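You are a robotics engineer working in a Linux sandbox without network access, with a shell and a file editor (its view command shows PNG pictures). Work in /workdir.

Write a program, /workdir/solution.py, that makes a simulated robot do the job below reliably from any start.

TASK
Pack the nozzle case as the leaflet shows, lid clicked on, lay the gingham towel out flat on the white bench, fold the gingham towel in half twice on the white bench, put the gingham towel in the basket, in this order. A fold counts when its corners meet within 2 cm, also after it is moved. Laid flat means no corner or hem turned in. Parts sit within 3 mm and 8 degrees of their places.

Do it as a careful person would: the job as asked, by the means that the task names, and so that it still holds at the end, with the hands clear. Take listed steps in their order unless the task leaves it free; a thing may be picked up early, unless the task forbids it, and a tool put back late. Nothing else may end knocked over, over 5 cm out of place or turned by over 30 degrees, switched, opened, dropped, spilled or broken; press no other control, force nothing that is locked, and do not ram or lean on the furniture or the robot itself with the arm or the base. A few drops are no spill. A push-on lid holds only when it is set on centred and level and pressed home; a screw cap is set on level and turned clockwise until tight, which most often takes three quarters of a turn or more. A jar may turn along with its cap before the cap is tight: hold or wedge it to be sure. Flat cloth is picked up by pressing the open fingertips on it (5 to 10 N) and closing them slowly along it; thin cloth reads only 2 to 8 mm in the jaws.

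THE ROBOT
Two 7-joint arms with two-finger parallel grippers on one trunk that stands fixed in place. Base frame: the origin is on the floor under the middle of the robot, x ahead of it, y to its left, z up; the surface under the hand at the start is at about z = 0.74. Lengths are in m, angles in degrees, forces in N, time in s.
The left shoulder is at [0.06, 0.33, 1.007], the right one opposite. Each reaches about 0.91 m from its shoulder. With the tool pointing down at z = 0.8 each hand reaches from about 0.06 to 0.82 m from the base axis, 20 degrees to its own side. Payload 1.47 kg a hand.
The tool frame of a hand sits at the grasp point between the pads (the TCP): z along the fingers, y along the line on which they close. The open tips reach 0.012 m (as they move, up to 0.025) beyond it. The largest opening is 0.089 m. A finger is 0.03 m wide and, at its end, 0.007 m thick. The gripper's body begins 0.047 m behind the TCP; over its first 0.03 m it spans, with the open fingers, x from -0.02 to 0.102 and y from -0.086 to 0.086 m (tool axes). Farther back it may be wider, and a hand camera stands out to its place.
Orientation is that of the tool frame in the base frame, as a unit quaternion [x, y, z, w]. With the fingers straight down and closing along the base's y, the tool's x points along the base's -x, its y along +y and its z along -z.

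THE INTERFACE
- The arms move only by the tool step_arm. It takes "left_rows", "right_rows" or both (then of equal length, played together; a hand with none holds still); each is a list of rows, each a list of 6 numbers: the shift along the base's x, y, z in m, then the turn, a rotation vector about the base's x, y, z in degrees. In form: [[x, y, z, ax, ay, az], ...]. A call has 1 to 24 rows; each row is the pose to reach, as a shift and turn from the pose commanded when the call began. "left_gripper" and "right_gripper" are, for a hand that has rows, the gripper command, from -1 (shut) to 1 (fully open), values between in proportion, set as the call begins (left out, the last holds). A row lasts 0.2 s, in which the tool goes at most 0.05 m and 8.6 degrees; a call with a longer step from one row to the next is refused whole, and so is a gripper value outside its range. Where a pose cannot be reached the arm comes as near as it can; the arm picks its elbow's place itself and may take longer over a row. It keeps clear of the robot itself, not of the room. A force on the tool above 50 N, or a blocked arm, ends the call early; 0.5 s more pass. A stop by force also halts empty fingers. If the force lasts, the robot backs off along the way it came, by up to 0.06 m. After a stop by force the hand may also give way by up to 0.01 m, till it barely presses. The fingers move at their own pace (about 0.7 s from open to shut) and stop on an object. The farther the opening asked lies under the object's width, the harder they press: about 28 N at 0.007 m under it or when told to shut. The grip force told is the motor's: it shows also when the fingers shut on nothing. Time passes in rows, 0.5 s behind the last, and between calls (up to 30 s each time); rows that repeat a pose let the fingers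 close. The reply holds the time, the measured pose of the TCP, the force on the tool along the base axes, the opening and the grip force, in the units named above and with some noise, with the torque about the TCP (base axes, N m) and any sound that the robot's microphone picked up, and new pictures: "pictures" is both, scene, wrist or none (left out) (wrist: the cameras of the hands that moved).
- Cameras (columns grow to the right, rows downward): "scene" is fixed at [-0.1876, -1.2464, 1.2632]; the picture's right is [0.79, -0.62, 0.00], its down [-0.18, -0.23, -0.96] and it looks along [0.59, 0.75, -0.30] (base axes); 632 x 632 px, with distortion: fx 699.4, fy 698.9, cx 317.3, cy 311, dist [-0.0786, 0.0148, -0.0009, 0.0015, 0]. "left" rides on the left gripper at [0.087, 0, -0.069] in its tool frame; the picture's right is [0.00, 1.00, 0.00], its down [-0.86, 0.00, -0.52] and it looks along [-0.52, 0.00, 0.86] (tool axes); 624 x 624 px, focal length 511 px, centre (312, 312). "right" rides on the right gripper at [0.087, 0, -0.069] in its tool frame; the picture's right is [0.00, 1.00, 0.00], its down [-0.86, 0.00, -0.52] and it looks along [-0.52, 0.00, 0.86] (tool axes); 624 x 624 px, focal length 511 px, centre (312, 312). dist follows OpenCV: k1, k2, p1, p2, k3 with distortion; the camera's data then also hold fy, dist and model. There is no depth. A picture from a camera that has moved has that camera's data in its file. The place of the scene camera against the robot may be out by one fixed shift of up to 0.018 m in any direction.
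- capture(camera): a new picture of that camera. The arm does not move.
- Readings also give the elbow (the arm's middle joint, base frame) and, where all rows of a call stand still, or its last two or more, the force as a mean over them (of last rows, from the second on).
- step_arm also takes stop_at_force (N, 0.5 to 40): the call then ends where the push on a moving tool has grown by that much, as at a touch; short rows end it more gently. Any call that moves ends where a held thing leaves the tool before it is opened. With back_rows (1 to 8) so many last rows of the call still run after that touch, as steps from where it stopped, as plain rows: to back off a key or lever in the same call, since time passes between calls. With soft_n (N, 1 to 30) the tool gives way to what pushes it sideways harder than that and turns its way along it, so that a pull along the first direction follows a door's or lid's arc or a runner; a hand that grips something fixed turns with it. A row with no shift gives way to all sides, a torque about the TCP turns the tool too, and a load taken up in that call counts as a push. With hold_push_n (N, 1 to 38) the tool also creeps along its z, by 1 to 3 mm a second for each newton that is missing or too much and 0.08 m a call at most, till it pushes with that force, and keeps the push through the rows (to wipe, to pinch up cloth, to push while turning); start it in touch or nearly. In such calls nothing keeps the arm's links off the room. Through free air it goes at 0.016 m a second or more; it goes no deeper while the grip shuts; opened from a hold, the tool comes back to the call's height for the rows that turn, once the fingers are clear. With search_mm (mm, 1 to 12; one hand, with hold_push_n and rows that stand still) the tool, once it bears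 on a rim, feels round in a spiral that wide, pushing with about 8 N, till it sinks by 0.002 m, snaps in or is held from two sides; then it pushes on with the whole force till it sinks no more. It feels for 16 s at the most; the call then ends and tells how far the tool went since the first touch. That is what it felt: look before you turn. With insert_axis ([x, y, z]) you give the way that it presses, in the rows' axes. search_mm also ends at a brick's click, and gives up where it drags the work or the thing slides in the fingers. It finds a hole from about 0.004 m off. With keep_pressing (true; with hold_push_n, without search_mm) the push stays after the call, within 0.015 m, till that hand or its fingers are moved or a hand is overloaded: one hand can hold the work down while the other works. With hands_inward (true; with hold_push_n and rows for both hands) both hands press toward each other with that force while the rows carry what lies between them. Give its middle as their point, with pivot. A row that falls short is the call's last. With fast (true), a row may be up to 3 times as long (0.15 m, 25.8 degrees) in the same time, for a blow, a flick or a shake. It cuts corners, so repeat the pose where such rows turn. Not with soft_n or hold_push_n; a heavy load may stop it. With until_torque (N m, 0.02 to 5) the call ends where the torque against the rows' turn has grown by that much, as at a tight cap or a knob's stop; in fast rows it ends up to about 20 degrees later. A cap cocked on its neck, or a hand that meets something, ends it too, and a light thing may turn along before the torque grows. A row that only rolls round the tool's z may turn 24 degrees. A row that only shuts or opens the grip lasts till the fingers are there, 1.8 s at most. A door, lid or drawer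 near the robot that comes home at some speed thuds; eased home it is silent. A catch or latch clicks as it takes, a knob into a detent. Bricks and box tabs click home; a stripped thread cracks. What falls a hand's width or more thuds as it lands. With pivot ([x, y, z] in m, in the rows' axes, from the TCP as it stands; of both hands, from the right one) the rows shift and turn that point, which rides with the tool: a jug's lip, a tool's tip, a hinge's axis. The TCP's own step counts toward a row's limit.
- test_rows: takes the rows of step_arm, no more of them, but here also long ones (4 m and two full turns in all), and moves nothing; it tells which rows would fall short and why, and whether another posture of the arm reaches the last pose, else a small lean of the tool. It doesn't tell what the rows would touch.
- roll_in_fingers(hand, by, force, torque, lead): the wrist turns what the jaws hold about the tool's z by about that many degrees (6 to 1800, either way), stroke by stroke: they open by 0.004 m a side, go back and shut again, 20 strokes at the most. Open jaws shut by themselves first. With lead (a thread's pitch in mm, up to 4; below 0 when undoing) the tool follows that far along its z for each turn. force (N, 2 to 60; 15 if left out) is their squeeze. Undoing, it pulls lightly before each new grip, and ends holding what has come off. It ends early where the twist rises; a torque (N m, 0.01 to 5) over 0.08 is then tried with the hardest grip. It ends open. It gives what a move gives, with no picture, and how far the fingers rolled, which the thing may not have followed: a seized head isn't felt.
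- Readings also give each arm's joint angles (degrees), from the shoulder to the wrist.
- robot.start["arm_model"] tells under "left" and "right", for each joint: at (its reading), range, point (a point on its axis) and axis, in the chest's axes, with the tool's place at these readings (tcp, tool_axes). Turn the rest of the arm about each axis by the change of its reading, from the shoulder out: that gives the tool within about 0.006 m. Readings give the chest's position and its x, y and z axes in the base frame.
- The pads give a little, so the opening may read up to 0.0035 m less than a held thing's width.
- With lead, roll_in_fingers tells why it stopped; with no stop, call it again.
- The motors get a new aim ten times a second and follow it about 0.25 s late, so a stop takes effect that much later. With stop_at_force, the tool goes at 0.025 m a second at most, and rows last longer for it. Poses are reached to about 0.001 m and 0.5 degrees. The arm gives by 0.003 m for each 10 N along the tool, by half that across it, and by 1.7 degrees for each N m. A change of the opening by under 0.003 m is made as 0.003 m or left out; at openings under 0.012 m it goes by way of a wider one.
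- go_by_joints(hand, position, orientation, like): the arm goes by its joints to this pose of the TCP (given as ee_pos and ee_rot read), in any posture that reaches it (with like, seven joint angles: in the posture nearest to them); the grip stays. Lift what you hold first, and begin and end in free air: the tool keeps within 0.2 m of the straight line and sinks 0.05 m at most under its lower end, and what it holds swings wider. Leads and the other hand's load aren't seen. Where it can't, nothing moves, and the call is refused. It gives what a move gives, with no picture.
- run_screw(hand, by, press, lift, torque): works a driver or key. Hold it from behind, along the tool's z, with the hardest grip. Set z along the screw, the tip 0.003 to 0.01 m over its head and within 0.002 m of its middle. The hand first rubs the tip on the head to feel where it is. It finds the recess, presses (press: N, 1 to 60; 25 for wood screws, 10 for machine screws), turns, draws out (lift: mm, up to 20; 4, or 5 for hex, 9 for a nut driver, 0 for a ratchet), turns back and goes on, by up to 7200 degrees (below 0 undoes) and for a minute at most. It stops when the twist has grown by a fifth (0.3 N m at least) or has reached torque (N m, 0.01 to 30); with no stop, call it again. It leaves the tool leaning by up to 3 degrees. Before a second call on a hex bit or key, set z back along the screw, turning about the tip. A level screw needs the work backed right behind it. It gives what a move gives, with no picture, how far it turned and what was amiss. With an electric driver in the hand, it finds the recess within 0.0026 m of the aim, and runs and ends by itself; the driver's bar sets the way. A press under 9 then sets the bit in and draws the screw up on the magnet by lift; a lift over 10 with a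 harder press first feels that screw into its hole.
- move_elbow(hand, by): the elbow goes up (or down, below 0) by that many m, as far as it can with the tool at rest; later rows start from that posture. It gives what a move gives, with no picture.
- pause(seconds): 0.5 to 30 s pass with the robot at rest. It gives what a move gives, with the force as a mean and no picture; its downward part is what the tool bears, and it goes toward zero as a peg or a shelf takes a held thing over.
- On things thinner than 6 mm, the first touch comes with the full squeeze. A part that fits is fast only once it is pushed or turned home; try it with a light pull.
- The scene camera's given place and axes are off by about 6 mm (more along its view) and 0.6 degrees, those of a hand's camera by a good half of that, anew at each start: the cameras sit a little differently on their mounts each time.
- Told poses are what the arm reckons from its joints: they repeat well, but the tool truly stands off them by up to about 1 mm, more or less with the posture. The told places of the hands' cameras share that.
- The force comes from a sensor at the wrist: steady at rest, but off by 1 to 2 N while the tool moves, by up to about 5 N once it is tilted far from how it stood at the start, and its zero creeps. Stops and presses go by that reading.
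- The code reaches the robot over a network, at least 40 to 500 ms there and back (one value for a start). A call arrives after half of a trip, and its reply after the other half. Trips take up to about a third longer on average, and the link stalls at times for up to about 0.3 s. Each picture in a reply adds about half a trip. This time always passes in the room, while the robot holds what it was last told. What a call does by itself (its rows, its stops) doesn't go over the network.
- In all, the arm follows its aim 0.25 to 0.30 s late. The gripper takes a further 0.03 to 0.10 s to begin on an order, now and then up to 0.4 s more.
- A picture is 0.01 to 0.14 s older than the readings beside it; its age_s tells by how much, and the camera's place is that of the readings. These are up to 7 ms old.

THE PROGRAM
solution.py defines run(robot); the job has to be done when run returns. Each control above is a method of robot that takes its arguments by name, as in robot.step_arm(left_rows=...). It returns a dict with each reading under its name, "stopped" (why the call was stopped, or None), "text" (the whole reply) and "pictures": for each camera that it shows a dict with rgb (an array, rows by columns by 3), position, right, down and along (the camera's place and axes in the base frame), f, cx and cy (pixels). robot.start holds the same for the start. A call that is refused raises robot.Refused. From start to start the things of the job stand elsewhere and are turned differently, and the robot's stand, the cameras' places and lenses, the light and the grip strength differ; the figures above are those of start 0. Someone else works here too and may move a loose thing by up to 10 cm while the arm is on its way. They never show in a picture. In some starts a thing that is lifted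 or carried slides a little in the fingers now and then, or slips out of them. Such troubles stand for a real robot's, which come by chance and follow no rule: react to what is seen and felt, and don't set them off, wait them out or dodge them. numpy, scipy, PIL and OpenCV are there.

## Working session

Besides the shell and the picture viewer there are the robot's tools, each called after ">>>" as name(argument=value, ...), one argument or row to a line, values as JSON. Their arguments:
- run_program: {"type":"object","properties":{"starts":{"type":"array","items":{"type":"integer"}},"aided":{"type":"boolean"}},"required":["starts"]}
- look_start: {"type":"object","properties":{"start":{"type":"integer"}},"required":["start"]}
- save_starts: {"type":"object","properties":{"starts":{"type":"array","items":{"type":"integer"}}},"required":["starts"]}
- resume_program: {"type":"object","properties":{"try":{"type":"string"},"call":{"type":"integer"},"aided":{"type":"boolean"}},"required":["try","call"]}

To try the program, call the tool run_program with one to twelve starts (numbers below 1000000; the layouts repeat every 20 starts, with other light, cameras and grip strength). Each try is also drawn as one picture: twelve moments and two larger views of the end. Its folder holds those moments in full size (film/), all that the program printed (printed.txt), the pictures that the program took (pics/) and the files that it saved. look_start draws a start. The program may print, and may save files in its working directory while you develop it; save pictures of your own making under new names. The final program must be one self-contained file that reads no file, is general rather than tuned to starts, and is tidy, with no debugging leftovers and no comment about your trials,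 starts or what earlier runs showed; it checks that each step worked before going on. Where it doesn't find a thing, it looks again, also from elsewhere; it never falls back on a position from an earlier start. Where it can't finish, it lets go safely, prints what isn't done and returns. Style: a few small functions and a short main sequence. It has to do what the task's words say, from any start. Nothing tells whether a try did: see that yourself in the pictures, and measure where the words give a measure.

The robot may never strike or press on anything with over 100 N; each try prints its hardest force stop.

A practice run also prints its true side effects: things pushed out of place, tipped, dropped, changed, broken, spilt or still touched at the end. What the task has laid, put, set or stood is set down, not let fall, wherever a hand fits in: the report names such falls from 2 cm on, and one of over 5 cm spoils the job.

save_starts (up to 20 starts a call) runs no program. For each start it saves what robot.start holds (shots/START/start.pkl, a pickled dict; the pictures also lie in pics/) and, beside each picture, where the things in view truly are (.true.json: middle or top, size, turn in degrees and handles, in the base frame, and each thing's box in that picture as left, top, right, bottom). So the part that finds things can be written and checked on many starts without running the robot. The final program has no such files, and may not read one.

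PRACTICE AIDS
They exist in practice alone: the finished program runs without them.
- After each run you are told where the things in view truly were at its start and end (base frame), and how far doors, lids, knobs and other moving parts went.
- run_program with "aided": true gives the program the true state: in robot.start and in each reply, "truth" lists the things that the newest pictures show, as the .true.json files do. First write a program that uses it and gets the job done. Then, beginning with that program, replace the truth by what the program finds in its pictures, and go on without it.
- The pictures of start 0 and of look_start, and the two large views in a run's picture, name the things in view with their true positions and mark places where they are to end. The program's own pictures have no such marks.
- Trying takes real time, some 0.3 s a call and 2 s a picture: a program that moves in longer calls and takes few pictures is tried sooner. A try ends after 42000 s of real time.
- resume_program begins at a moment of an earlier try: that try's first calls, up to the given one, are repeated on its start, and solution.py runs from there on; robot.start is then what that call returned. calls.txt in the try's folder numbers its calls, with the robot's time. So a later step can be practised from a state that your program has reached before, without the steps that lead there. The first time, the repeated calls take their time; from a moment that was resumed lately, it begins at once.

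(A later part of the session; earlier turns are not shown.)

```bash
cd /workdir && wc -l src/*.py && cat src/e_towel.py
```

```text
   91 src/a_head.py
  138 src/b_arms.py
  283 src/c_case.py
  135 src/d_see.py
  573 src/e_towel.py
   28 src/z_main.py
 1248 total
# ---------------------------------------------------------------- handling cloth (a grip: each hand's fingertip pose)

FINGER, CLOTH = 0.0245, BENCH + 0.005
HEAP = 0.6  # a towel that covers less than this share of its area counts as a heap
SHY = 0.01  # the flat towel lies this far off the middle, away from the basket
GIVE = 0.0015  # a pressing hand gives this far towards the other side
HANDLE = 0.5  # the folded towel is carried by this share of its crease, from the near end
OUTER = {"left": 1, "right": -1}
NEAR, FAR = 1, -1
AHEAD, ASIDE = np.eye(2)
TIP = {"left": (-0.001, -0.013), "right": (0.003, 0.008)}


def by_tips(hand, p, lift=0.0):
    """The pose of the TCP that puts the fingertips at a pose, or that much short of it."""
    tips = p[:3] - rotation(p).apply([0, 0, lift])
    q = leaned(hand, np.r_[tips - rotation(p).apply([0, 0, FINGER]), p[3:]])
    return np.r_[tips - rotation(q).apply([0, 0, FINGER]), q[3:]]


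def leaning(grip, lean, way):
    """The grip with the wrists leaned ahead of the fingertips along a way."""
    return {hand: np.r_[p[:4], lean * unit(heading(-way) - p[3])] for hand, p in grip.items()}


def reach(arms, grip, lifts, **options):
    return arms.move({hand: [by_tips(hand, p, lift) for lift in lifts] for hand, p in grip.items()}, **options)


def middle_of(grip):
    return np.mean(list(grip.values()), 0)[:2]


def carry(arms, grip, stops, **options):
    """Moves the hands as one through stops: x, y and z of their middle, and its turn. Returns the new grip."""
    middle = np.mean(list(grip.values()), 0)[:3]
    way = np.array([np.r_[middle, 0], *stops])
    way = np.vstack([np.linspace(a, b, int(abs(b[3] - a[3]) / 14) + 2)[1:] for a, b in zip(way, way[1:])])
    turns = Rotation.from_euler("z", way[:, 3:], degrees=True)
    paths = {hand: np.c_[way[:, :3] + turns.apply(p[:3] - middle), way[:, 3] + p[3], np.tile(p[4:], (len(way), 1))]
             for hand, p in grip.items()}
    arms.move({hand: [by_tips(hand, p) for p in path] for hand, path in paths.items()}, **options)
    return {hand: path[-1] for hand, path in paths.items()}


def overview(arms, bench):
    """The left hand's view of the whole free space, with the right hand out of its way."""
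    arms.move({"left": overhead("left", (bench.front + 0.11, bench.middle), 1.3),
               "right": pose((max(bench.front + 0.12, 0.4), bench.middle - 0.46), 0.92)}, width=WIDE)
    arms.raise_elbow()
    for hand in BOTH:
        arms.unwind(hand)
    return arms.look("left")


def survey(arms, bench):
    """A view of the towel and its shape; the left hand then comes down well ahead of its shoulder."""
    view = overview(arms, bench)
    shape = towel_shape(view)
    if shape is None:
        shape, view = look_around(arms, (bench.front + 0.2, bench.middle), 0.5, towel_shape, "towel", "left")
    arms.move({"left": pose((max(bench.front + 0.2, 0.44), bench.middle + 0.15), 0.95)})
    return view, shape


def find_bench(arms):
    """Measures the free space; from then on the left elbow stays this side of the basket's far rim."""
    bench = Bench(0.3, 0.05, 0.25)
    for _ in range(4):
        guess, bench = bench, free_bench(overview(arms, bench))
        if bench is None:
            bench = look_around(arms, np.add(guess[:2], [0.2, 0]), 0.5, free_bench, "towel", "left")[0]
        if np.abs(np.subtract(guess, bench)[:2]).max() < 0.03:
            break
    arms.elbow_limit = bench.middle + bench.half + BASKET[0] - 0.06
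    return bench


def hover(arms, grip, width, shift_of):
    """Brings the open hands over their spots and corrects these by a close look."""
    reach(arms, grip, [0.08], width=width)
    arms.hold(grip, pictures="wrist")
    for hand, p in grip.items():
        shift = shift_of(hand, arms.view(hand))
        if shift is None:
            raise Setback("the towel is not where it was seen")
        p[:2] += shift


def touch_down(arms, grip, **options):
    """Lowers the fingertips gently; tells whether they got down without meeting anything."""
    reach(arms, grip, [0.047], **options)
    reach(arms, grip, [0], step=0.005, stop_at_force=4)
    return max(arms.at(hand)[2] - p[2] for hand, p in grip.items()) < FINGER + 0.012


def knead(arms, grip, widths, push=6, rows=1):
    """Keeps the fingertips pressed on the cloth while they go slowly through a series of openings."""
    arms.hold(grip, rows=3, hold_push_n=push)
    for width in widths:
        arms.hold(grip, rows=rows + (width == 0), hold_push_n=push, width=width)


def pinch(arms, grip, widths, push=6):
    """Draws the cloth up between the open fingertips."""
    if not touch_down(arms, grip):
        raise Setback("something is in the way")
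    knead(arms, grip, widths, push)


def release(arms, grip, width=0.028):
    """Opens the fingers, draws them back off the cloth and raises the hands upright."""
    arms.hold(grip, width=width)
    back = {hand: by_tips(hand, p, 0.025) for hand, p in grip.items()}
    arms.move({hand: [p, pose(p, p[2] + 0.06, p[3])] for hand, p in back.items()})


def lift_clear(arms):
    arms.hold(BOTH, width=0.04)
    arms.move({hand: pose(p, max(p[2], 0.87), p[3]) for hand, p in zip(BOTH, map(arms.at, BOTH))})


def put_down(arms, bench):
    """Draws whatever cloth still hangs from the hands down onto the bench and lets go of it."""
    grip = {hand: pose(p, p[2], p[3]) for hand, p in zip(BOTH, map(arms.at, BOTH))
            if 0.0005 < arms.opening(hand) < 0.015 and p[2] > BENCH + 0.06}
    if len(grip) == 1:
        (hand,), (other,) = grip, set(BOTH) - set(grip)
        arms.move({other: pose((max(bench.front + 0.12, 0.4), bench.middle + 0.42 * OUTER[other]), 1.0)}, width=0.04)
        way = [(0.24, 0.0, 1.3), (0.24, -0.17, 1.26), (0.12, 0.16, 0.85), (0.1, 0.19, 0.78)]
        arms.move({hand: [pose((bench.front + x, bench.middle + y * OUTER[hand]), z) for x, y, z in way]}, step=0.04)
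    elif grip:
        apart = np.abs(grip["left"] - grip["right"])
        way, length = (-AHEAD, 0.285) if apart[1] > apart[0] else (ASIDE, 0.2)
        lay(arms, grip, length, [bench.front + 0.18, bench.middle] + 0.42 * length * way, way)
    lift_clear(arms)


def stretch(arms, grip):
    """Moves the hands apart till the edge between them is just taut."""
    def pull():
        arms.hold(BOTH, rows=3)
        return (arms.last["right_contact_force"][1] - arms.last["left_contact_force"][1]) / 2

    def spaced(gap):
        return {hand: np.r_[p[0], middle_of(grip)[1] + OUTER[hand] * gap / 2, p[2:]] for hand, p in grip.items()}
    slack = pull()
    reach(arms, spaced(0.48), [0], step=0.01, stop_at_force=3)
    gap = arms.at("left")[1] - arms.at("right")[1]
    while pull() - slack > 1.2 and gap > 0.2:
        gap -= 0.008
        reach(arms, spaced(gap), [0])
    return spaced(gap)


def lay(arms, grip, length, end, way, drag=0.02, height=0.007, run_up=0.05):
    """Lands the foot of the hanging cloth and draws it out flat along a way, the hands ending at end."""
    grip = carry(arms, grip, [(*end - (length + drag + run_up) * way, BENCH + length + 0.03, 0)], step=0.04, rest=2)
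    stops = [(length + drag - 0.02, length - 0.015), (0.04, height + 0.018), (0, height)]
    return carry(arms, grip, [(*end - back * way, BENCH + up, 0) for back, up in stops], step=0.04)


# ---------------------------------------------------------------- spreading and folding the towel

def hem(shape, side):
    """The near or far hem: its corner for each hand, and its turn."""
    left, right = shape.corners[[0, 1] if side == NEAR else [3, 2]]
    return {"left": left, "right": right}, heading(left - right) - 90


def inside(bench, shape, side, across, along):
    """A grip that closes across the hem, inside both of its corners and clear of what stands beside them."""
    corners, turn = hem(shape, side)
    grip = {}
    for hand, corner in corners.items():
        inset = max(along, OUTER[hand] * (corner[1] - bench.middle) - bench.half + 0.018)
        spot = corner + side * across * unit(turn) - OUTER[hand] * inset * unit(turn + 90)
        grip[hand] = pose(spot, CLOTH, 180 - 90 * OUTER[hand] + turn)
    if grip["left"][1] - grip["right"][1] < 0.23:
        raise Setback("the towel leaves no room for both hands")
    return grip


def flaw(shape, side):
    """How much is turned in along the near or far hem."""
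    first = 0 if side == NEAR else 2
    return max(shape.blunt[first:first + 2].max(), (TOWEL[0] - shape.sides[first]) / 3)


def is_flat(shape, tolerance):
    full_size = shape.sides[[1, 3]].min() > TOWEL[1] - tolerance and shape.area > 0.97
    return full_size and max(flaw(shape, NEAR), flaw(shape, FAR)) < tolerance


def spread(arms, bench, shape, side, flip):
    """Hangs the towel from the corners of a hem and lays it down, turned over or not; returns where that hem ends."""
    corners, turn = hem(shape, side)
    heaped = shape.area < HEAP
    if heaped:
        grip, turn = {hand: pose(corner + TIP[hand], CLOTH) for hand, corner in corners.items()}, 0
        if grip["left"][1] - grip["right"][1] < 0.19:
            raise Setback("the towel leaves no room for both hands")
    else:
        grip = inside(bench, shape, side, 0.01, 0.01)
    hover(arms, grip, 0.04, lambda hand, view: corner_shift(view, corners[hand], turn + OUTER[hand] * (90 + 45 * side)))
    pinch(arms, grip, (0.028, 0.016, 0))
    if min(map(arms.opening, BOTH)) < 0.001:
        raise Setback("missed a corner")
    gap = np.linalg.norm(grip["left"][:2] - grip["right"][:2]) - 0.02
    high = {hand: pose((bench.front + 0.22, bench.middle + OUTER[hand] * gap / 2), 1.075, p[3] - turn, -15 * heaped)
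            for hand, p in grip.items()}
    arms.move({hand: [by_tips(hand, grip[hand], 0.05), by_tips(hand, high[hand])] for hand in BOTH})
    grip = stretch(arms, high)
    if min(map(arms.opening, BOTH)) < 0.0008:
        raise Setback("a corner slipped out")
    bunched = (grip["left"][1] - grip["right"][1] < 0.41) * np.sign(arms.opening("right") - arms.opening("left"))
    way = side if flip else -side
    end = (max(bench.front + 0.325, 0.535) if way > 0 else bench.front + 0.055, bench.middle - SHY + 0.033 * bunched)
    release(arms, lay(arms, grip, 0.285, np.array(end), way * AHEAD))
    return -way


def slide(arms, grip, shifts, step):
    """Presses the shut fingertips on the cloth and slides it along, each hand by its own shift."""
    if not touch_down(arms, grip, width=0):
        raise Setback("something is in the way")
    arms.hold(BOTH, rows=3, hold_push_n=5)
    ends = {hand: arms.at(hand) + np.r_[shift, 0, 0, 0, 0] for hand, shift in zip(BOTH, shifts)}
    arms.move(ends, step=step, hold_push_n=5)
    arms.rise(BOTH, 0.08)


def centre(arms, bench, shape):
    """Slides the towel back if it is too close to the basket or to what stands behind it; returns its shape."""
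    far, left = shape.corners.max(0)
    off = np.array([bench.front + 0.345 - far, bench.middle - SHY - shape.corners[:, 1].mean()])
    if off[0] > -0.012 and left < bench.middle + bench.half - 0.006:
        return shape
    slide(arms, inside(bench, shape, NEAR, 0.05, shape.sides[0] / 2 - 0.14), (off, off), 0.012)
    return survey(arms, bench)[1]


def square(arms, bench, shape):
    """Pulls the weave along the diagonal that spreading leaves short, till that is the longer; returns the shape."""
    for _ in range(3):
        longer = np.diff(np.linalg.norm(shape.corners[:2] - shape.corners[2:], axis=1))[0]
        if longer > 0.009:
            break
        grip = {hand: inside(bench, shape, side, 0.03, 0.035)[hand] for hand, side in zip(BOTH, (FAR, NEAR))}
        pull = min(0.011 - 0.5 * longer, 0.016)
        slide(arms, grip, (pull * np.array([0.8, 0.84]), -pull * np.array([0.3, 0.84])), 0.004)
        shape = survey(arms, bench)[1]
        mark(arms, "square", "left", longer, np.diff(np.linalg.norm(shape.corners[:2] - shape.corners[2:], axis=1))[0])
    return shape


def iron(arms, bench, shape, side):
    """Strokes the corners of a hem outwards, just over the cloth, and presses them flat."""
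    ends = inside(bench, shape, side, 0.0, 0.009 - np.clip(TOWEL[0] - 0.01 - shape.sides[1 - side], 0, 0.03))
    if touch_down(arms, inside(bench, shape, side, 0.06, 0.05), width=0):
        reach(arms, ends, [-0.001], step=0.015)
        arms.hold(BOTH, rows=4, hold_push_n=8)
    arms.rise(BOTH, 0.075)


def open_side(arms, bench, shape, side, hand):
    """Strokes outwards along a hem to turn back a side that lies folded over; the other hand pins the towel."""
    short = min(TOWEL[0] - shape.sides[1 - side], 0.06)
    if touch_down(arms, inside(bench, shape, side, 0.02, short + 0.025), width=0):
        arms.hold(set(BOTH) - {hand}, rows=4, hold_push_n=10, keep_pressing=True)
        arms.hold([hand], rows=3, hold_push_n=3)
        arms.move({hand: arms.at(hand) + [0, OUTER[hand] * (short + 0.015), 0, 0, 0, 0]}, step=0.006, hold_push_n=3)
    arms.rise(BOTH, 0.08)


def knead_corner(arms, shape, index, inset, widths, z=BENCH + 0.002):
    """Works a corner between two fingertips on its diagonal, the outer one on its very tip."""
    hand, side = ("left", "right", "right", "left")[index], NEAR if index < 2 else FAR
    corner, outward = shape.corners[index], hem(shape, side)[1] + OUTER[hand] * (90 + 45 * side)
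    spot = corner - inset * unit(outward) + 0.004 * OUTER[hand] * side * unit(outward + 90)
    grip = {hand: pose(spot, CLOTH, wrap(outward + 90, 180, 180))}
    hover(arms, grip, widths[0], lambda _, view: corner_shift(view, corner, outward, z))
    if touch_down(arms, grip):
        knead(arms, grip, widths[1:], rows=3)
    reach(arms, grip, [0.08])


def smooth(arms, bench, sides):
    """Pulls pleats and flaps out of the corners of these hems and irons them; returns the towel's shape."""
    shape = survey(arms, bench)[1]
    if shape.area < 0.75:
        return shape
    pleated = [index for side in sides for index in (1 - side, 2 - side) if shape.blunt[index] > 0.012]
    for index in pleated:
        knead_corner(arms, shape, index, 0.034, (0.044, 0.059, 0.074, WIDE))
        shape = survey(arms, bench)[1]
    for side, hand in product(sides, BOTH[::-1]):
        if shape.sides[1 - side] < TOWEL[0] - 0.019:
            open_side(arms, bench, shape, side, hand)
            shape = survey(arms, bench)[1]
    for side in sides:
        iron(arms, bench, shape, side)
    return survey(arms, bench)[1]


def flatten(arms, bench):
    """Spreads and smooths the towel till it lies flat; a hem that stays tucked under is turned to the top."""
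    shape, held, flip = survey(arms, bench)[1], FAR, True
    for tolerance in np.linspace(0.013, 0.023, 7):
        try:
            heaped, tucked = shape.area < HEAP, flaw(shape, -held) > max(0.02, flaw(shape, held))
            flip = heaped or not flip and (tucked or tolerance > 0.019)
            side = NEAR if heaped else held if flip else -held
            held = spread(arms, bench, centre(arms, bench, shape) if side == FAR else shape, side, flip)
            shape = smooth(arms, bench, [-held] if flip else [held, -held])
            if not flip and shape.blunt.max() > 0.012:
                shape = smooth(arms, bench, [NEAR if shape.blunt.argmax() < 2 else FAR])
            if not flip and is_flat(shape, tolerance):
                # Spreading leaves the far left corner curled up; arching it the other way takes that out.
                shape = square(arms, bench, centre(arms, bench, shape))
                return knead_corner(arms, shape, 3, 0.024, (0.044, 0.034, 0.024, 0.044), BENCH + 0.012)
        except Setback:
            put_down(arms, bench)
            shape = survey(arms, bench)[1]
    raise Setback("the towel does not lie flat")


def beside(grip):
    """The grip with each hand upright and well out to its own side."""
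    return {hand: pose(p[:2] + 0.11 * OUTER[hand] * ASIDE, p[2], p[3]) for hand, p in grip.items()}


def over_middle(arms, view, shape):
    """Brings the left hand over the near end of the towel's middle line and the right one over its far end."""
    near, far = middle_line(shape)
    turn = heading(far - near)
    grip = {"left": pose(near + 0.024 * unit(turn), CLOTH, 180 + turn),
            "right": pose(far - 0.024 * unit(turn), CLOTH, 360 + turn)}
    grip["right"][4:] = leaned("right", grip["right"] + [0, 0, FINGER, 0, 0, 0], out=turn)[4:]
    reach(arms, beside(grip), [0.13], width=0.043)
    hover(arms, grip, 0.043, lambda hand, close: weave_shift(close, view, grip[hand][:2]))
    return {hand: p + [0, OUTER[hand] * GIVE, 0, 0, 0, 0] for hand, p in grip.items()}, turn


def check_hold(arms, grip, least):
    """Lifts the pinched cloth a little; if a hand holds less than its least thickness, both smooth it down again."""
    reach(arms, grip, [0.02], step=0.02)
    if any(arms.opening(hand) < thickness for hand, thickness in zip(BOTH, least)):
        reach(arms, grip, [0], step=0.01)
        knead(arms, grip, np.arange(0.014, 0.07, 0.012), 8)
        reach(arms, grip, [0.07])
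        reach(arms, beside(grip), [0.12])
        raise Setback("missed a layer of the towel")


def fold_once(arms, bench, view, shape):
    """Lifts the towel across its middle so that it hangs double, turns it a quarter and lays it down, crease near."""
    (grip, turn), length = over_middle(arms, view, shape), TOWEL[0] / 2 - 0.02
    pinch(arms, grip, (0.031, 0.018, 0), 8)
    check_hold(arms, grip, (0.001, 0.001))
    room, top = bench.half - TOWEL[1] / 2 - 0.02, BENCH + length + 0.035
    end = np.clip([0.36, 0.04], [bench.front + 0.07, bench.middle - room], [bench.front + 0.1, bench.middle - 0.015])
    stops = [(*middle_of(grip), top, -20 - turn), (bench.front + 0.22, end[1], top, -90 - turn)]
    grip = carry(arms, grip, stops, step=0.035)
    release(arms, lay(arms, leaning(grip, 55, -end), length, end, -AHEAD, height=0.015, run_up=0.03), 0.02)


P = dict(sq=0.009, th=35, e=0.032, deep=0.0, cs=30, cw=0, cp=25, cl=30, inX=0.012, inY=0.024, cd=0.025, thr=-0.12, xp=10, xr=0, rg=15)


def take_corners(arms, corner, turn, depth):
    """Scoops up both layers of a raised edge just short of its far corner; returns where that corner is."""
    spot = corner - P["e"] * unit(turn) - depth * unit(turn + 90)
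    grip = leaning({"left": pose(spot, BENCH, 180 + turn)}, 30, unit(turn + 90))
    hover(arms, grip, 0.05, lambda _, view: corner_shift(view, corner, turn + 25, BENCH + 0.005))
    for width in (0.05, 0.03, 0.015, 0):
        grip["left"][2] = BENCH + max(width / 4 + 0.0055, 0.008)
        if width == 0.05:
            touch_down(arms, grip)
        else:
            reach(arms, grip, [0], width=width, rest=1)
    return corner + grip["left"][:2] - spot


def pinch_near_end(arms, shape, along, across, yaw, push, lean):
    """The right hand pinches the near end of the towel's left side, with the left hand out of its way."""
    near, far = shape.corners[[0, 3]]
    turn = heading(far - near)
    grip = {"right": pose(near + along * unit(turn) + across * unit(turn - 90), CLOTH, yaw + turn)}
    arms.move({"left": pose(far + 0.08 * ASIDE, 0.95), "right": pose(near - 0.12 * ASIDE, 0.92, yaw + turn)})
    hover(arms, grip, 0.04, lambda _, view: corner_shift(view, near, turn + 135, BENCH + 0.008))
    pinch(arms, leaning(grip, lean, unit(turn + 90)), (0.028, 0.016, 0), push)
    return grip


def raise_side(arms, shape, grip, slope, swing):
    """Raises the pinched end of the left side and swings it to the right, both about the far end."""
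    near, far = shape.corners[[0, 3]]
    turn, (back, up) = heading(far - near), (shape.sides[3] - 0.014) * unit(slope)
    raised = pose(far - back * unit(turn + swing), BENCH + up - 0.005, grip["right"][3] + swing)
    reach(arms, leaning({"right": raised}, 20, unit(turn - 110)), [0], step=0.03)
    return raised


def give_up(arms, grip, why):
    """The right hand lays the pinched end back where it took it, and both hands withdraw."""
    arms.move({"left": pose(arms.at("left")[:2] + 0.04 * ASIDE, 0.95)}, width=0.05)
    reach(arms, grip, [0.01], step=0.025)
    release(arms, grip)
    raise Setback(why)


def take_side(arms, shape):
    """Takes the left side of the once folded towel at both ends; returns where its far corner is."""
    far, turn = shape.corners[3], heading(shape.corners[3] - shape.corners[0])
    grip, corner = pinch_near_end(arms, shape, 0.008, 0.013, 360, P["xp"], P["xr"]), far + 0.014 * unit(turn + 140)
    if arms.opening("right") > 0.003:
        raise_side(arms, shape, grip, P["th"], 20)
        with suppress(Setback):
            for depth in (P["deep"], P["deep"] + 0.004):
                corner = take_corners(arms, corner, turn + 20, depth)
                if arms.opening("left") > 0.002:
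                    return corner
                arms.hold(LEFT, width=0.04)
    else:
        knead(arms, grip, (0.016, 0.028, 0.04), 8)
    give_up(arms, grip, "missed a layer of the towel")


def along_side(near, far, inward, up, leans, pitch):
    """The grip on both ends of a side, so far to its left and so high, the wrists leaned to the right and back."""
    turn = heading(far - near)
    ends = far - 0.026 * unit(turn), near + 0.015 * unit(turn)
    return {hand: np.r_[end + inward * unit(turn + 90), BENCH + up, turn + yaw, way * pitch, way * lean]
            for hand, end, yaw, way, lean in zip(BOTH, ends, (180, 360), (-1, 1), leans)}


def fold_again(arms, bench, view, shape):
    """Turns the left half of the folded towel over like a page and sets its corners on the right ones."""
    far = np.array([max(take_side(arms, shape)[0], 0.545), min(bench.middle, 0.02)])
    near, turn = far + shape.corners[0] - shape.corners[3], heading(shape.corners[3] - shape.corners[0])
    for stop in [(0.22, 0.13, (-15, 25), 0), (0.12, 0.105, (0, 20), 10), (0.065, 0.07, (5, 15), 10)]:
        reach(arms, along_side(near, far, *stop), [0], step=0.025)
    arms.hold(BOTH, pictures="wrist")
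    near, far = near - 0.015 * (AHEAD - ASIDE), far - 0.015 * AHEAD
    near_shift = corner_shift(arms.view("right"), near, turn - 135, BENCH + 0.008, 0.06)
    far_shift = corner_shift(arms.view("left"), far, turn - 45, BENCH + 0.004, 0.06)
    if near_shift is None or far_shift is None:
        raise Setback("the towel is not where it was seen")
    far = far + far_shift
    near = far + shape.sides[3] * unit(heading(near + near_shift - far))
    reach(arms, along_side(near, far, 0.045, 0.04, (45, 30), 20), [0], step=0.015)
    grip = draw_even(arms, along_side(near, far, P["inX"], 0.017, (45, 30), 20), view, shape)
    release(arms, {hand: p + [0, 0, 0.004, 0, 0, 0] for hand, p in grip.items()}, 0.018)
    reach(arms, beside(along_side(near, far, 0, 0.13, (0, 0), 0)), [0])


def draw_even(arms, grip, view, shape):
    """Draws the far corners out bit by bit till the stripe that marks the towel's middle has rolled up the crease."""
    near, far = middle_line(shape)
    stripe = red_stripe(view, 0.85 * near + 0.15 * far, heading(far - near), BENCH + 0.008, 0.024)
    turn = grip["left"][3] - 180
    grip["left"][:2] += (P["inY"] - P["inX"]) * unit(turn + 90)
    for _ in range(8):
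        reach(arms, grip, [0], step=0.015, pictures="wrist")
        seen = stripe_at_crest(arms.view("left"), grip["left"][:2], turn)
        ahead = None if seen is None else wrap(seen + stripe - 0.26, period=1)
        mark(arms, "pull", "left", stripe, ahead)
        if ahead is None or ahead > P["thr"]:
            break
        grip["left"][:2] -= 0.004 * unit(turn + 90)
    return grip


def folds_in(shape):
    """How often the towel is folded, going by its sides; None if it is neither flat nor neatly folded."""
    for folds, size in enumerate([TOWEL, TOWEL[::-1] / [1, 2], TOWEL[::-1] / 2]):
        if np.abs(shape.sides - np.tile(size, 2)).max() < 0.03:
            return folds


def fold_twice(arms, bench):
    for _ in range(7):
        view, shape = survey(arms, bench)
        folds = folds_in(shape)
        if folds == 2:
            return
        if folds is None:
            flatten(arms, bench)
            continue
        try:
            (fold_once, fold_again)[folds](arms, bench, view, shape)
        except Setback:
            put_down(arms, bench)
    raise Setback("the folds do not come out right")


def squeeze_crease(arms, edge, yaw):
    """Takes the raised crease by its faces; where it jams flat across the jaws, again at another slant."""
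    for lean in (P["cl"], P["cl"] + P["rg"], P["cl"] - P["rg"]):
        grip = {"left": np.r_[edge, yaw, P["cp"], lean]}
        if lean == P["cl"]:
            reach(arms, grip, [0.08], width=0.06)
            reach(arms, grip, [0.02])
        else:
            arms.hold(LEFT, width=0.035)
        reach(arms, grip, [-P["cd"]], step=0.008, stop_at_force=4)
        for width in (0.035, 0.02, 0):
            arms.hold(LEFT, width=width)
        mark(arms, "crease")
        if arms.opening("left") < 0.007:
            break
    return arms.opening("left") > 0.003


def hand_over(arms, edge, raised, turn):
    """Both hands bring the crease down level, and the right one lets go of it; returns the left one's grip."""
    span = np.linalg.norm(raised[:3] - edge) - 0.005
    grip = {"left": pose(edge, BENCH + 0.03, 180 + turn)}
    level = leaning({"right": pose(edge[:2] - span * unit(turn - 8), BENCH + 0.04, raised[3])}, 20, unit(turn - 170))
    reach(arms, {**leaning(grip, 25, ASIDE), **level}, [0], step=0.02)
    arms.hold(RIGHT, width=0.028)
    back = by_tips("right", level["right"], 0.03)
    arms.move({"right": [back, back + [0, -0.08, 0.02, 0, 0, 0], pose(back[:2] + [0.03, -0.2], 0.88, 270)]})
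    mark(arms, "handed")
    return grip


def take_crease(arms, shape):
    """The right hand raises the closed corner, so that the left one can take the crease; returns its grip."""
    far, turn = shape.corners[3], heading(shape.corners[3] - shape.corners[0])
    corner = pinch_near_end(arms, shape, 0.008, 0.008, 405, 6, 0)
    mark(arms, "tip", "right")
    if arms.opening("right") < 0.002:
        give_up(arms, corner, "missed the corner")
    raised = raise_side(arms, shape, corner, P["cs"], 0)
    edge = HANDLE * np.r_[far, BENCH] + (1 - HANDLE) * raised[:3]
    if not squeeze_crease(arms, edge, 180 + turn):
        give_up(arms, corner, "missed the crease")
    return hand_over(arms, edge, raised, turn)


def mark(arms, tag, hand="left", *a):
    pass


def to_basket(arms, grip, basket):
    """Draws the folded towel by its crease low over the basket's rim and lays it on the bottom."""
    way, turn = unit(basket[2] + 90), basket[2] + 180 - grip["left"][3]
    middle = basket[:2] + (HANDLE - 0.5) * TOWEL[0] / 2 * unit(basket[2])
    stops = [(*middle_of(grip), BENCH + 0.02, 0), (*middle - 0.23 * way, BENCH + 0.03, turn)]
    grip = carry(arms, leaning(grip, 0, way), stops, step=0.025)
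    stops = [(-0.15, 0.1), (-0.04, 0.1), (0.028, 0.035), (0.038, 0.015)]
    release(arms, carry(arms, grip, [(*middle + along * way, BENCH + up, 0) for along, up in stops], step=0.02))


def stow(arms, bench):
    """Brings the folded towel into the basket and looks whether it lies within the rim."""
    for _ in range(4):
        arms.hold(LEFT, width=WIDE)
        basket, view = look_around(arms, (bench.front + 0.17, bench.middle + 0.39), 0.52, find_basket, "basket", "left")
        if lies_in(towel_shape(view, BENCH + 0.012), basket):
            return
        shape = survey(arms, bench)[1]
        if folds_in(shape) != 2:
            raise Setback("the towel does not lie folded on the bench or in the basket")
        try:
            to_basket(arms, take_crease(arms, shape), basket)
        except Setback:
            lift_clear(arms)
    raise Setback("the towel does not come along")
```

```bash
cd /workdir && cat src/a_head.py src/b_arms.py src/z_main.py
```

```text
"""Packs the nozzle case, then spreads the gingham towel, folds it twice and lays it in the basket."""
from collections import namedtuple
from contextlib import suppress
from itertools import product

import cv2
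import numpy as np
from scipy.ndimage import map_coordinates
from scipy.spatial.transform import Rotation

BENCH = 0.74
WIDE = 0.089
BOTH, LEFT, RIGHT = ("left", "right"), ("left",), ("right",)
SHOULDER = {"left": np.array([0.06, 0.33, 1.007]), "right": np.array([0.06, -0.33, 1.007])}
MOUNT = np.array([0.0, -0.0388, -0.104])


class Setback(Exception):
    """A step did not go as planned; the caller looks again and tries anew."""


# ---------------------------------------------------------------- geometry

def unit(angle):
    return np.stack([np.cos(np.radians(angle)), np.sin(np.radians(angle))], -1)


def heading(v):
    return np.degrees(np.arctan2(v[1], v[0]))


def wrap(angle, about=0.0, period=360.0):
    return about + (angle - about + period / 2) % period - period / 2


def at_height(xy, z):
    return np.concatenate([xy, np.broadcast_to(z, np.shape(xy)[:-1])[..., None]], -1)


def pose(xy, z, yaw=180.0, pitch=0.0):
    """Tool pose; the camera faces towards yaw, and a pitch of -31 makes it look straight down."""
    return np.array([xy[0], xy[1], z, yaw, pitch, 0.0])


def rotation(p):
    return Rotation.from_euler("ZYX", [p[3], -p[4], p[5]], degrees=True) * Rotation.from_quat([0, 1, 0, 0])


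def strain(hand, p, elbow_limit=1.0):
    """1 where a pose is too far out, -1 where it folds the arm up or puts its elbow too far left, else 0."""
    along = rotation(p).apply([0, 0, 1])
    wrist = p[:3] - 0.247 * along - SHOULDER[hand]
    if np.hypot(wrist @ along, np.linalg.norm(np.cross(wrist, along)) - 0.076) > (0.64 if p[2] < 0.8 else 0.63):
        return 1
    out = np.linalg.norm(wrist[:2])
    span = np.hypot(out - 0.076, wrist[2])
    upper_arm = np.arctan2(wrist[2], out - 0.076) + np.arccos(np.clip((span - 0.035 / span) / 0.594, -1, 1))
    elbow = SHOULDER[hand][1] + 0.297 * np.cos(upper_arm) * wrist[1] / out
    return -int(p[2] > 0.9 and out < 0.26 or 0.82 < p[2] < 1.15 and elbow > elbow_limit)


def leaned(hand, p, elbow_limit=1.0, out=None):
    """The pose with the tool leaned as far as the arm needs to reach it, from the shoulder or along a heading."""
    way, out = strain(hand, p, elbow_limit), heading(p[:2] - SHOULDER[hand][:2]) if out is None else out
    for lean in range(0, 50, 2):
        q = p + np.r_[0, 0, 0, 0, way * lean * unit(out - p[3])]
        if strain(hand, q, elbow_limit) * way <= 0:
            break
    return q


def overhead(hand, xy, z):
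    """The pose in which the hand's camera looks at a point of the bench from this height, straight down if it can."""
    for slant in range(0, 32, 3):
        p = pose(np.add(xy, [(z - BENCH) * np.tan(np.radians(slant)), 0]), z, 180, slant - 31)
        p[:3] -= rotation(p).apply([0.087, 0, -0.069])
        if strain(hand, p) >= 0:
            break
    return p


def search(score, guess, span, steps=7, rounds=5):
    """Coarse-to-fine grid search; returns the best parameters and their score."""
    grid = np.array(list(product(np.linspace(-1, 1, steps), repeat=len(guess))))
    for level in range(rounds):
        tries = guess + grid * span * (2.5 / steps) ** level
        scores = score(tries)
        guess = tries[np.argmax(scores)]
    return guess, scores.max()


# ---------------------------------------------------------------- cameras and arms

class View:
    """One picture of a hand camera, which stands off the TCP by mount (in the camera's axes)."""

    def __init__(self, picture, tcp, mount):
        self.rgb = picture["rgb"].astype(np.float32)
        self.grey = self.rgb.mean(2)
        self.axes = np.array([picture["right"], picture["down"], picture["along"]])
        self.position = tcp + mount @ self.axes
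        self.f, self.centre = picture["f"], np.array([picture["cx"], picture["cy"]]) - 0.5

    def project(self, points):
        local = (points - self.position) @ self.axes.T
        return self.f * local[..., :2] / np.maximum(local[..., 2:], 1e-3) + self.centre

    def sees(self, points, margin=0):
        return np.all(np.abs(self.project(points) - self.centre) < self.centre - margin, -1)

    def sample(self, image, points):
        pixels = self.project(points)
        return map_coordinates(image, [pixels[..., 1], pixels[..., 0]], order=1, mode="nearest")

    def on_plane(self, pixels, z):
        rays = at_height((pixels - self.centre) / self.f, 1.0) @ self.axes
        return self.position[:2] + rays[..., :2] * (z - self.position[2]) / np.minimum(rays[..., 2:], -1e-3)


def fit_mount(picture, tcp, turn):
    """Where the hand's camera really sits, from the outline of the wide open fingers."""
    view, along = View(picture, tcp, MOUNT), np.linspace(0.15, 0.9, 12)[:, None]
    edge = np.array([-0.015, 0.045, 0.012]) + np.vstack([along * [0.03, 0, 0], along * [0, 0, -0.012]])
    edge = np.vstack([edge, edge * [1, -1, 1]])
    outward = np.tile(np.repeat([[0, 0, 1.0], [-1, 0, 0]], 12, 0), (2, 1))
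    points = np.array([tcp + turn.apply(edge + outward * d / 1000) for d in (0.4, 1.2, 4, -0.4, -1.2, -4)])
    dark = np.median(view.sample(view.grey, tcp + turn.apply(edge * [0.3, 1, 0])))
    light = np.clip((view.grey - dark) / (dark + 30), 0.2, 1.2)

    def score(mounts):
        values = view.sample(light, points - ((mounts - MOUNT) @ view.axes)[:, None, None])
        return (values[:, :3] - values[:, 3:]).mean((1, 2))
    return search(score, MOUNT, np.array([0.008, 0.008, 0.014]), steps=9)


class Arms:
    """Absolute poses and calibrated pictures on top of the robot's relative rows."""

    def __init__(self, robot):
        self.robot, self.last = robot, robot.start
        self.yaw = {"left": 180 + self.last["left_joint angles"][6], "right": 180 - self.last["right_joint angles"][6]}
        self.mount = {hand: (MOUNT, 0.0) for hand in BOTH}
        self.elbow_limit = 0.385
        for hand in BOTH:
            if hand in self.last["pictures"]:
                self.view(hand)

    def at(self, hand):
        turn = Rotation.from_quat(self.last[hand + "_ee_rot"]) * Rotation.from_quat([0, 1, 0, 0]).inv()
        yaw, pitch, roll = turn.as_euler("ZYX", degrees=True)
        return np.r_[self.last[hand + "_ee_pos"], wrap(yaw, self.yaw[hand]), -pitch, roll]

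    def opening(self, hand):
        return self.last[hand + "_opening"]

    def view(self, hand):
        picture, here = self.last["pictures"][hand], self.at(hand)
        if self.opening(hand) > WIDE - 0.001 and self.mount[hand][1] < 0.9:
            self.mount[hand] = max(self.mount[hand], fit_mount(picture, here[:3], rotation(here)), key=lambda m: m[1])
        return View(picture, here[:3], self.mount[hand][0])

    def look(self, hand):
        self.hold([hand], pictures="wrist")
        return self.view(hand)

    def play(self, rows, width=None, **options):
        """Plays equally long lists of poses; tells whether a touch that was asked for ended them."""
        call = dict(options)
        for hand, poses in rows.items():
            here = self.at(hand)
            call[hand + "_rows"] = [
                np.r_[p[:3] - here[:3], (rotation(p) * rotation(here).inv()).as_rotvec(degrees=True)].tolist()
                for p in poses]
            if width is not None:
                call[hand + "_gripper"] = float(np.clip(2 * width / WIDE - 1, -1, 1))
        self.last = self.robot.step_arm(**call)
        self.yaw.update({hand: self.at(hand)[3] for hand in rows})
        stop = self.last["stopped"]
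        if stop and "stop_at_force" in options and "changed by" in stop:
            return True
        if stop and not ("hold_push_n" in options and "held thing" in stop):
            raise Setback(stop)
        off = max(np.linalg.norm(self.at(hand)[:3] - poses[-1][:3]) for hand, poses in rows.items())
        if off > 0.015 and "hold_push_n" not in options:
            raise Setback("a pose was out of reach")
        return False

    def raise_elbow(self):
        """Brings the left elbow back over its arm, where it is clear of the wall."""
        if abs(self.last["left_joint angles"][2]) > 20:
            self.last = self.robot.move_elbow(hand="left", by=0.2)

    def unwind(self, hand):
        """Takes the twist out of an upper arm that has wound itself up; for a hand in free air at a yaw of 180."""
        joints, here = self.last[hand + "_joint angles"], self.at(hand)
        if abs(joints[2]) > 40:
            swing = float(wrap(joints[0] + joints[2]))
            with suppress(self.robot.Refused):
                self.last = self.robot.go_by_joints(hand=hand, position=here[:3].tolist(),
                                                    orientation=rotation(here).as_quat().tolist(),
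                                                    like=[swing, -15, 0, joints[3], 0, joints[5], swing])

    def move(self, paths, step=0.048, rest=0, **options):
        """Moves one or both hands in straight lines through a pose or a list of poses, minding the left elbow."""
        ways = {hand: [self.at(hand)] + [leaned(hand, p, self.elbow_limit) for p in np.atleast_2d(path)]
                for hand, path in paths.items()}
        rows = {hand: [] for hand in ways}
        for leg in range(1, len(next(iter(ways.values())))):
            spans = [way[leg] - way[leg - 1] for way in ways.values()]
            count = max(max(np.linalg.norm(s[:3]) / step, np.linalg.norm(s[3:]) / 7.0) for s in spans)
            for hand, way in ways.items():
                rows[hand] += list(np.linspace(way[leg - 1], way[leg], max(int(np.ceil(count)), 1) + 1)[1:])
        rows = {hand: poses + poses[-1:] * rest for hand, poses in rows.items()}
        near_wall = "left" in rows and self.elbow_limit < 0.5 and self.opening("left") > 0.03 and step > 0.04
        part = 5 if near_wall else 24
        for first in range(0, len(next(iter(rows.values()))), part):
            if "left" in rows and self.last["left_elbow"][1] > 0.385:
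                self.raise_elbow()
            if self.play({hand: poses[first:first + part] for hand, poses in rows.items()}, **options):
                return True
        return False

    def rise(self, hands, by, **options):
        return self.move({hand: self.at(hand) + [0, 0, by, 0, 0, 0] for hand in hands}, **options)

    def hold(self, hands, rows=1, **options):
        return self.play({hand: [self.at(hand)] * rows for hand in hands}, **options)


# ---------------------------------------------------------------- the job

def attempt(step, recover, arms, *args, tries=3):
    """Runs a step; after a setback the hands let go safely and the step begins anew with a look."""
    for left in reversed(range(tries)):
        try:
            return step(arms, *args)
        except (Setback, arms.robot.Refused):
            recover(arms)
            if not left:
                raise


def run(robot):
    arms = Arms(robot)
    to_do = ["pack the nozzles", "click the lid on", "lay the towel flat", "fold it twice", "put it in the basket"]
    try:
        case = attempt(pack_nozzles, stand_down, arms)
        to_do.pop(0)
        attempt(close_lid, stand_down, arms, case)
        to_do.pop(0)
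        bench = attempt(find_bench, lift_clear, arms)
        for step in (flatten, fold_twice, stow):
            attempt(step, lift_clear, arms, bench, tries=2)
            to_do.pop(0)
        print("The case is packed and shut, and the towel lies folded in the basket.")
    except (Setback, robot.Refused) as trouble:
        print(f"Stopped: {trouble}. Not done: {', '.join(to_do)}.")
```

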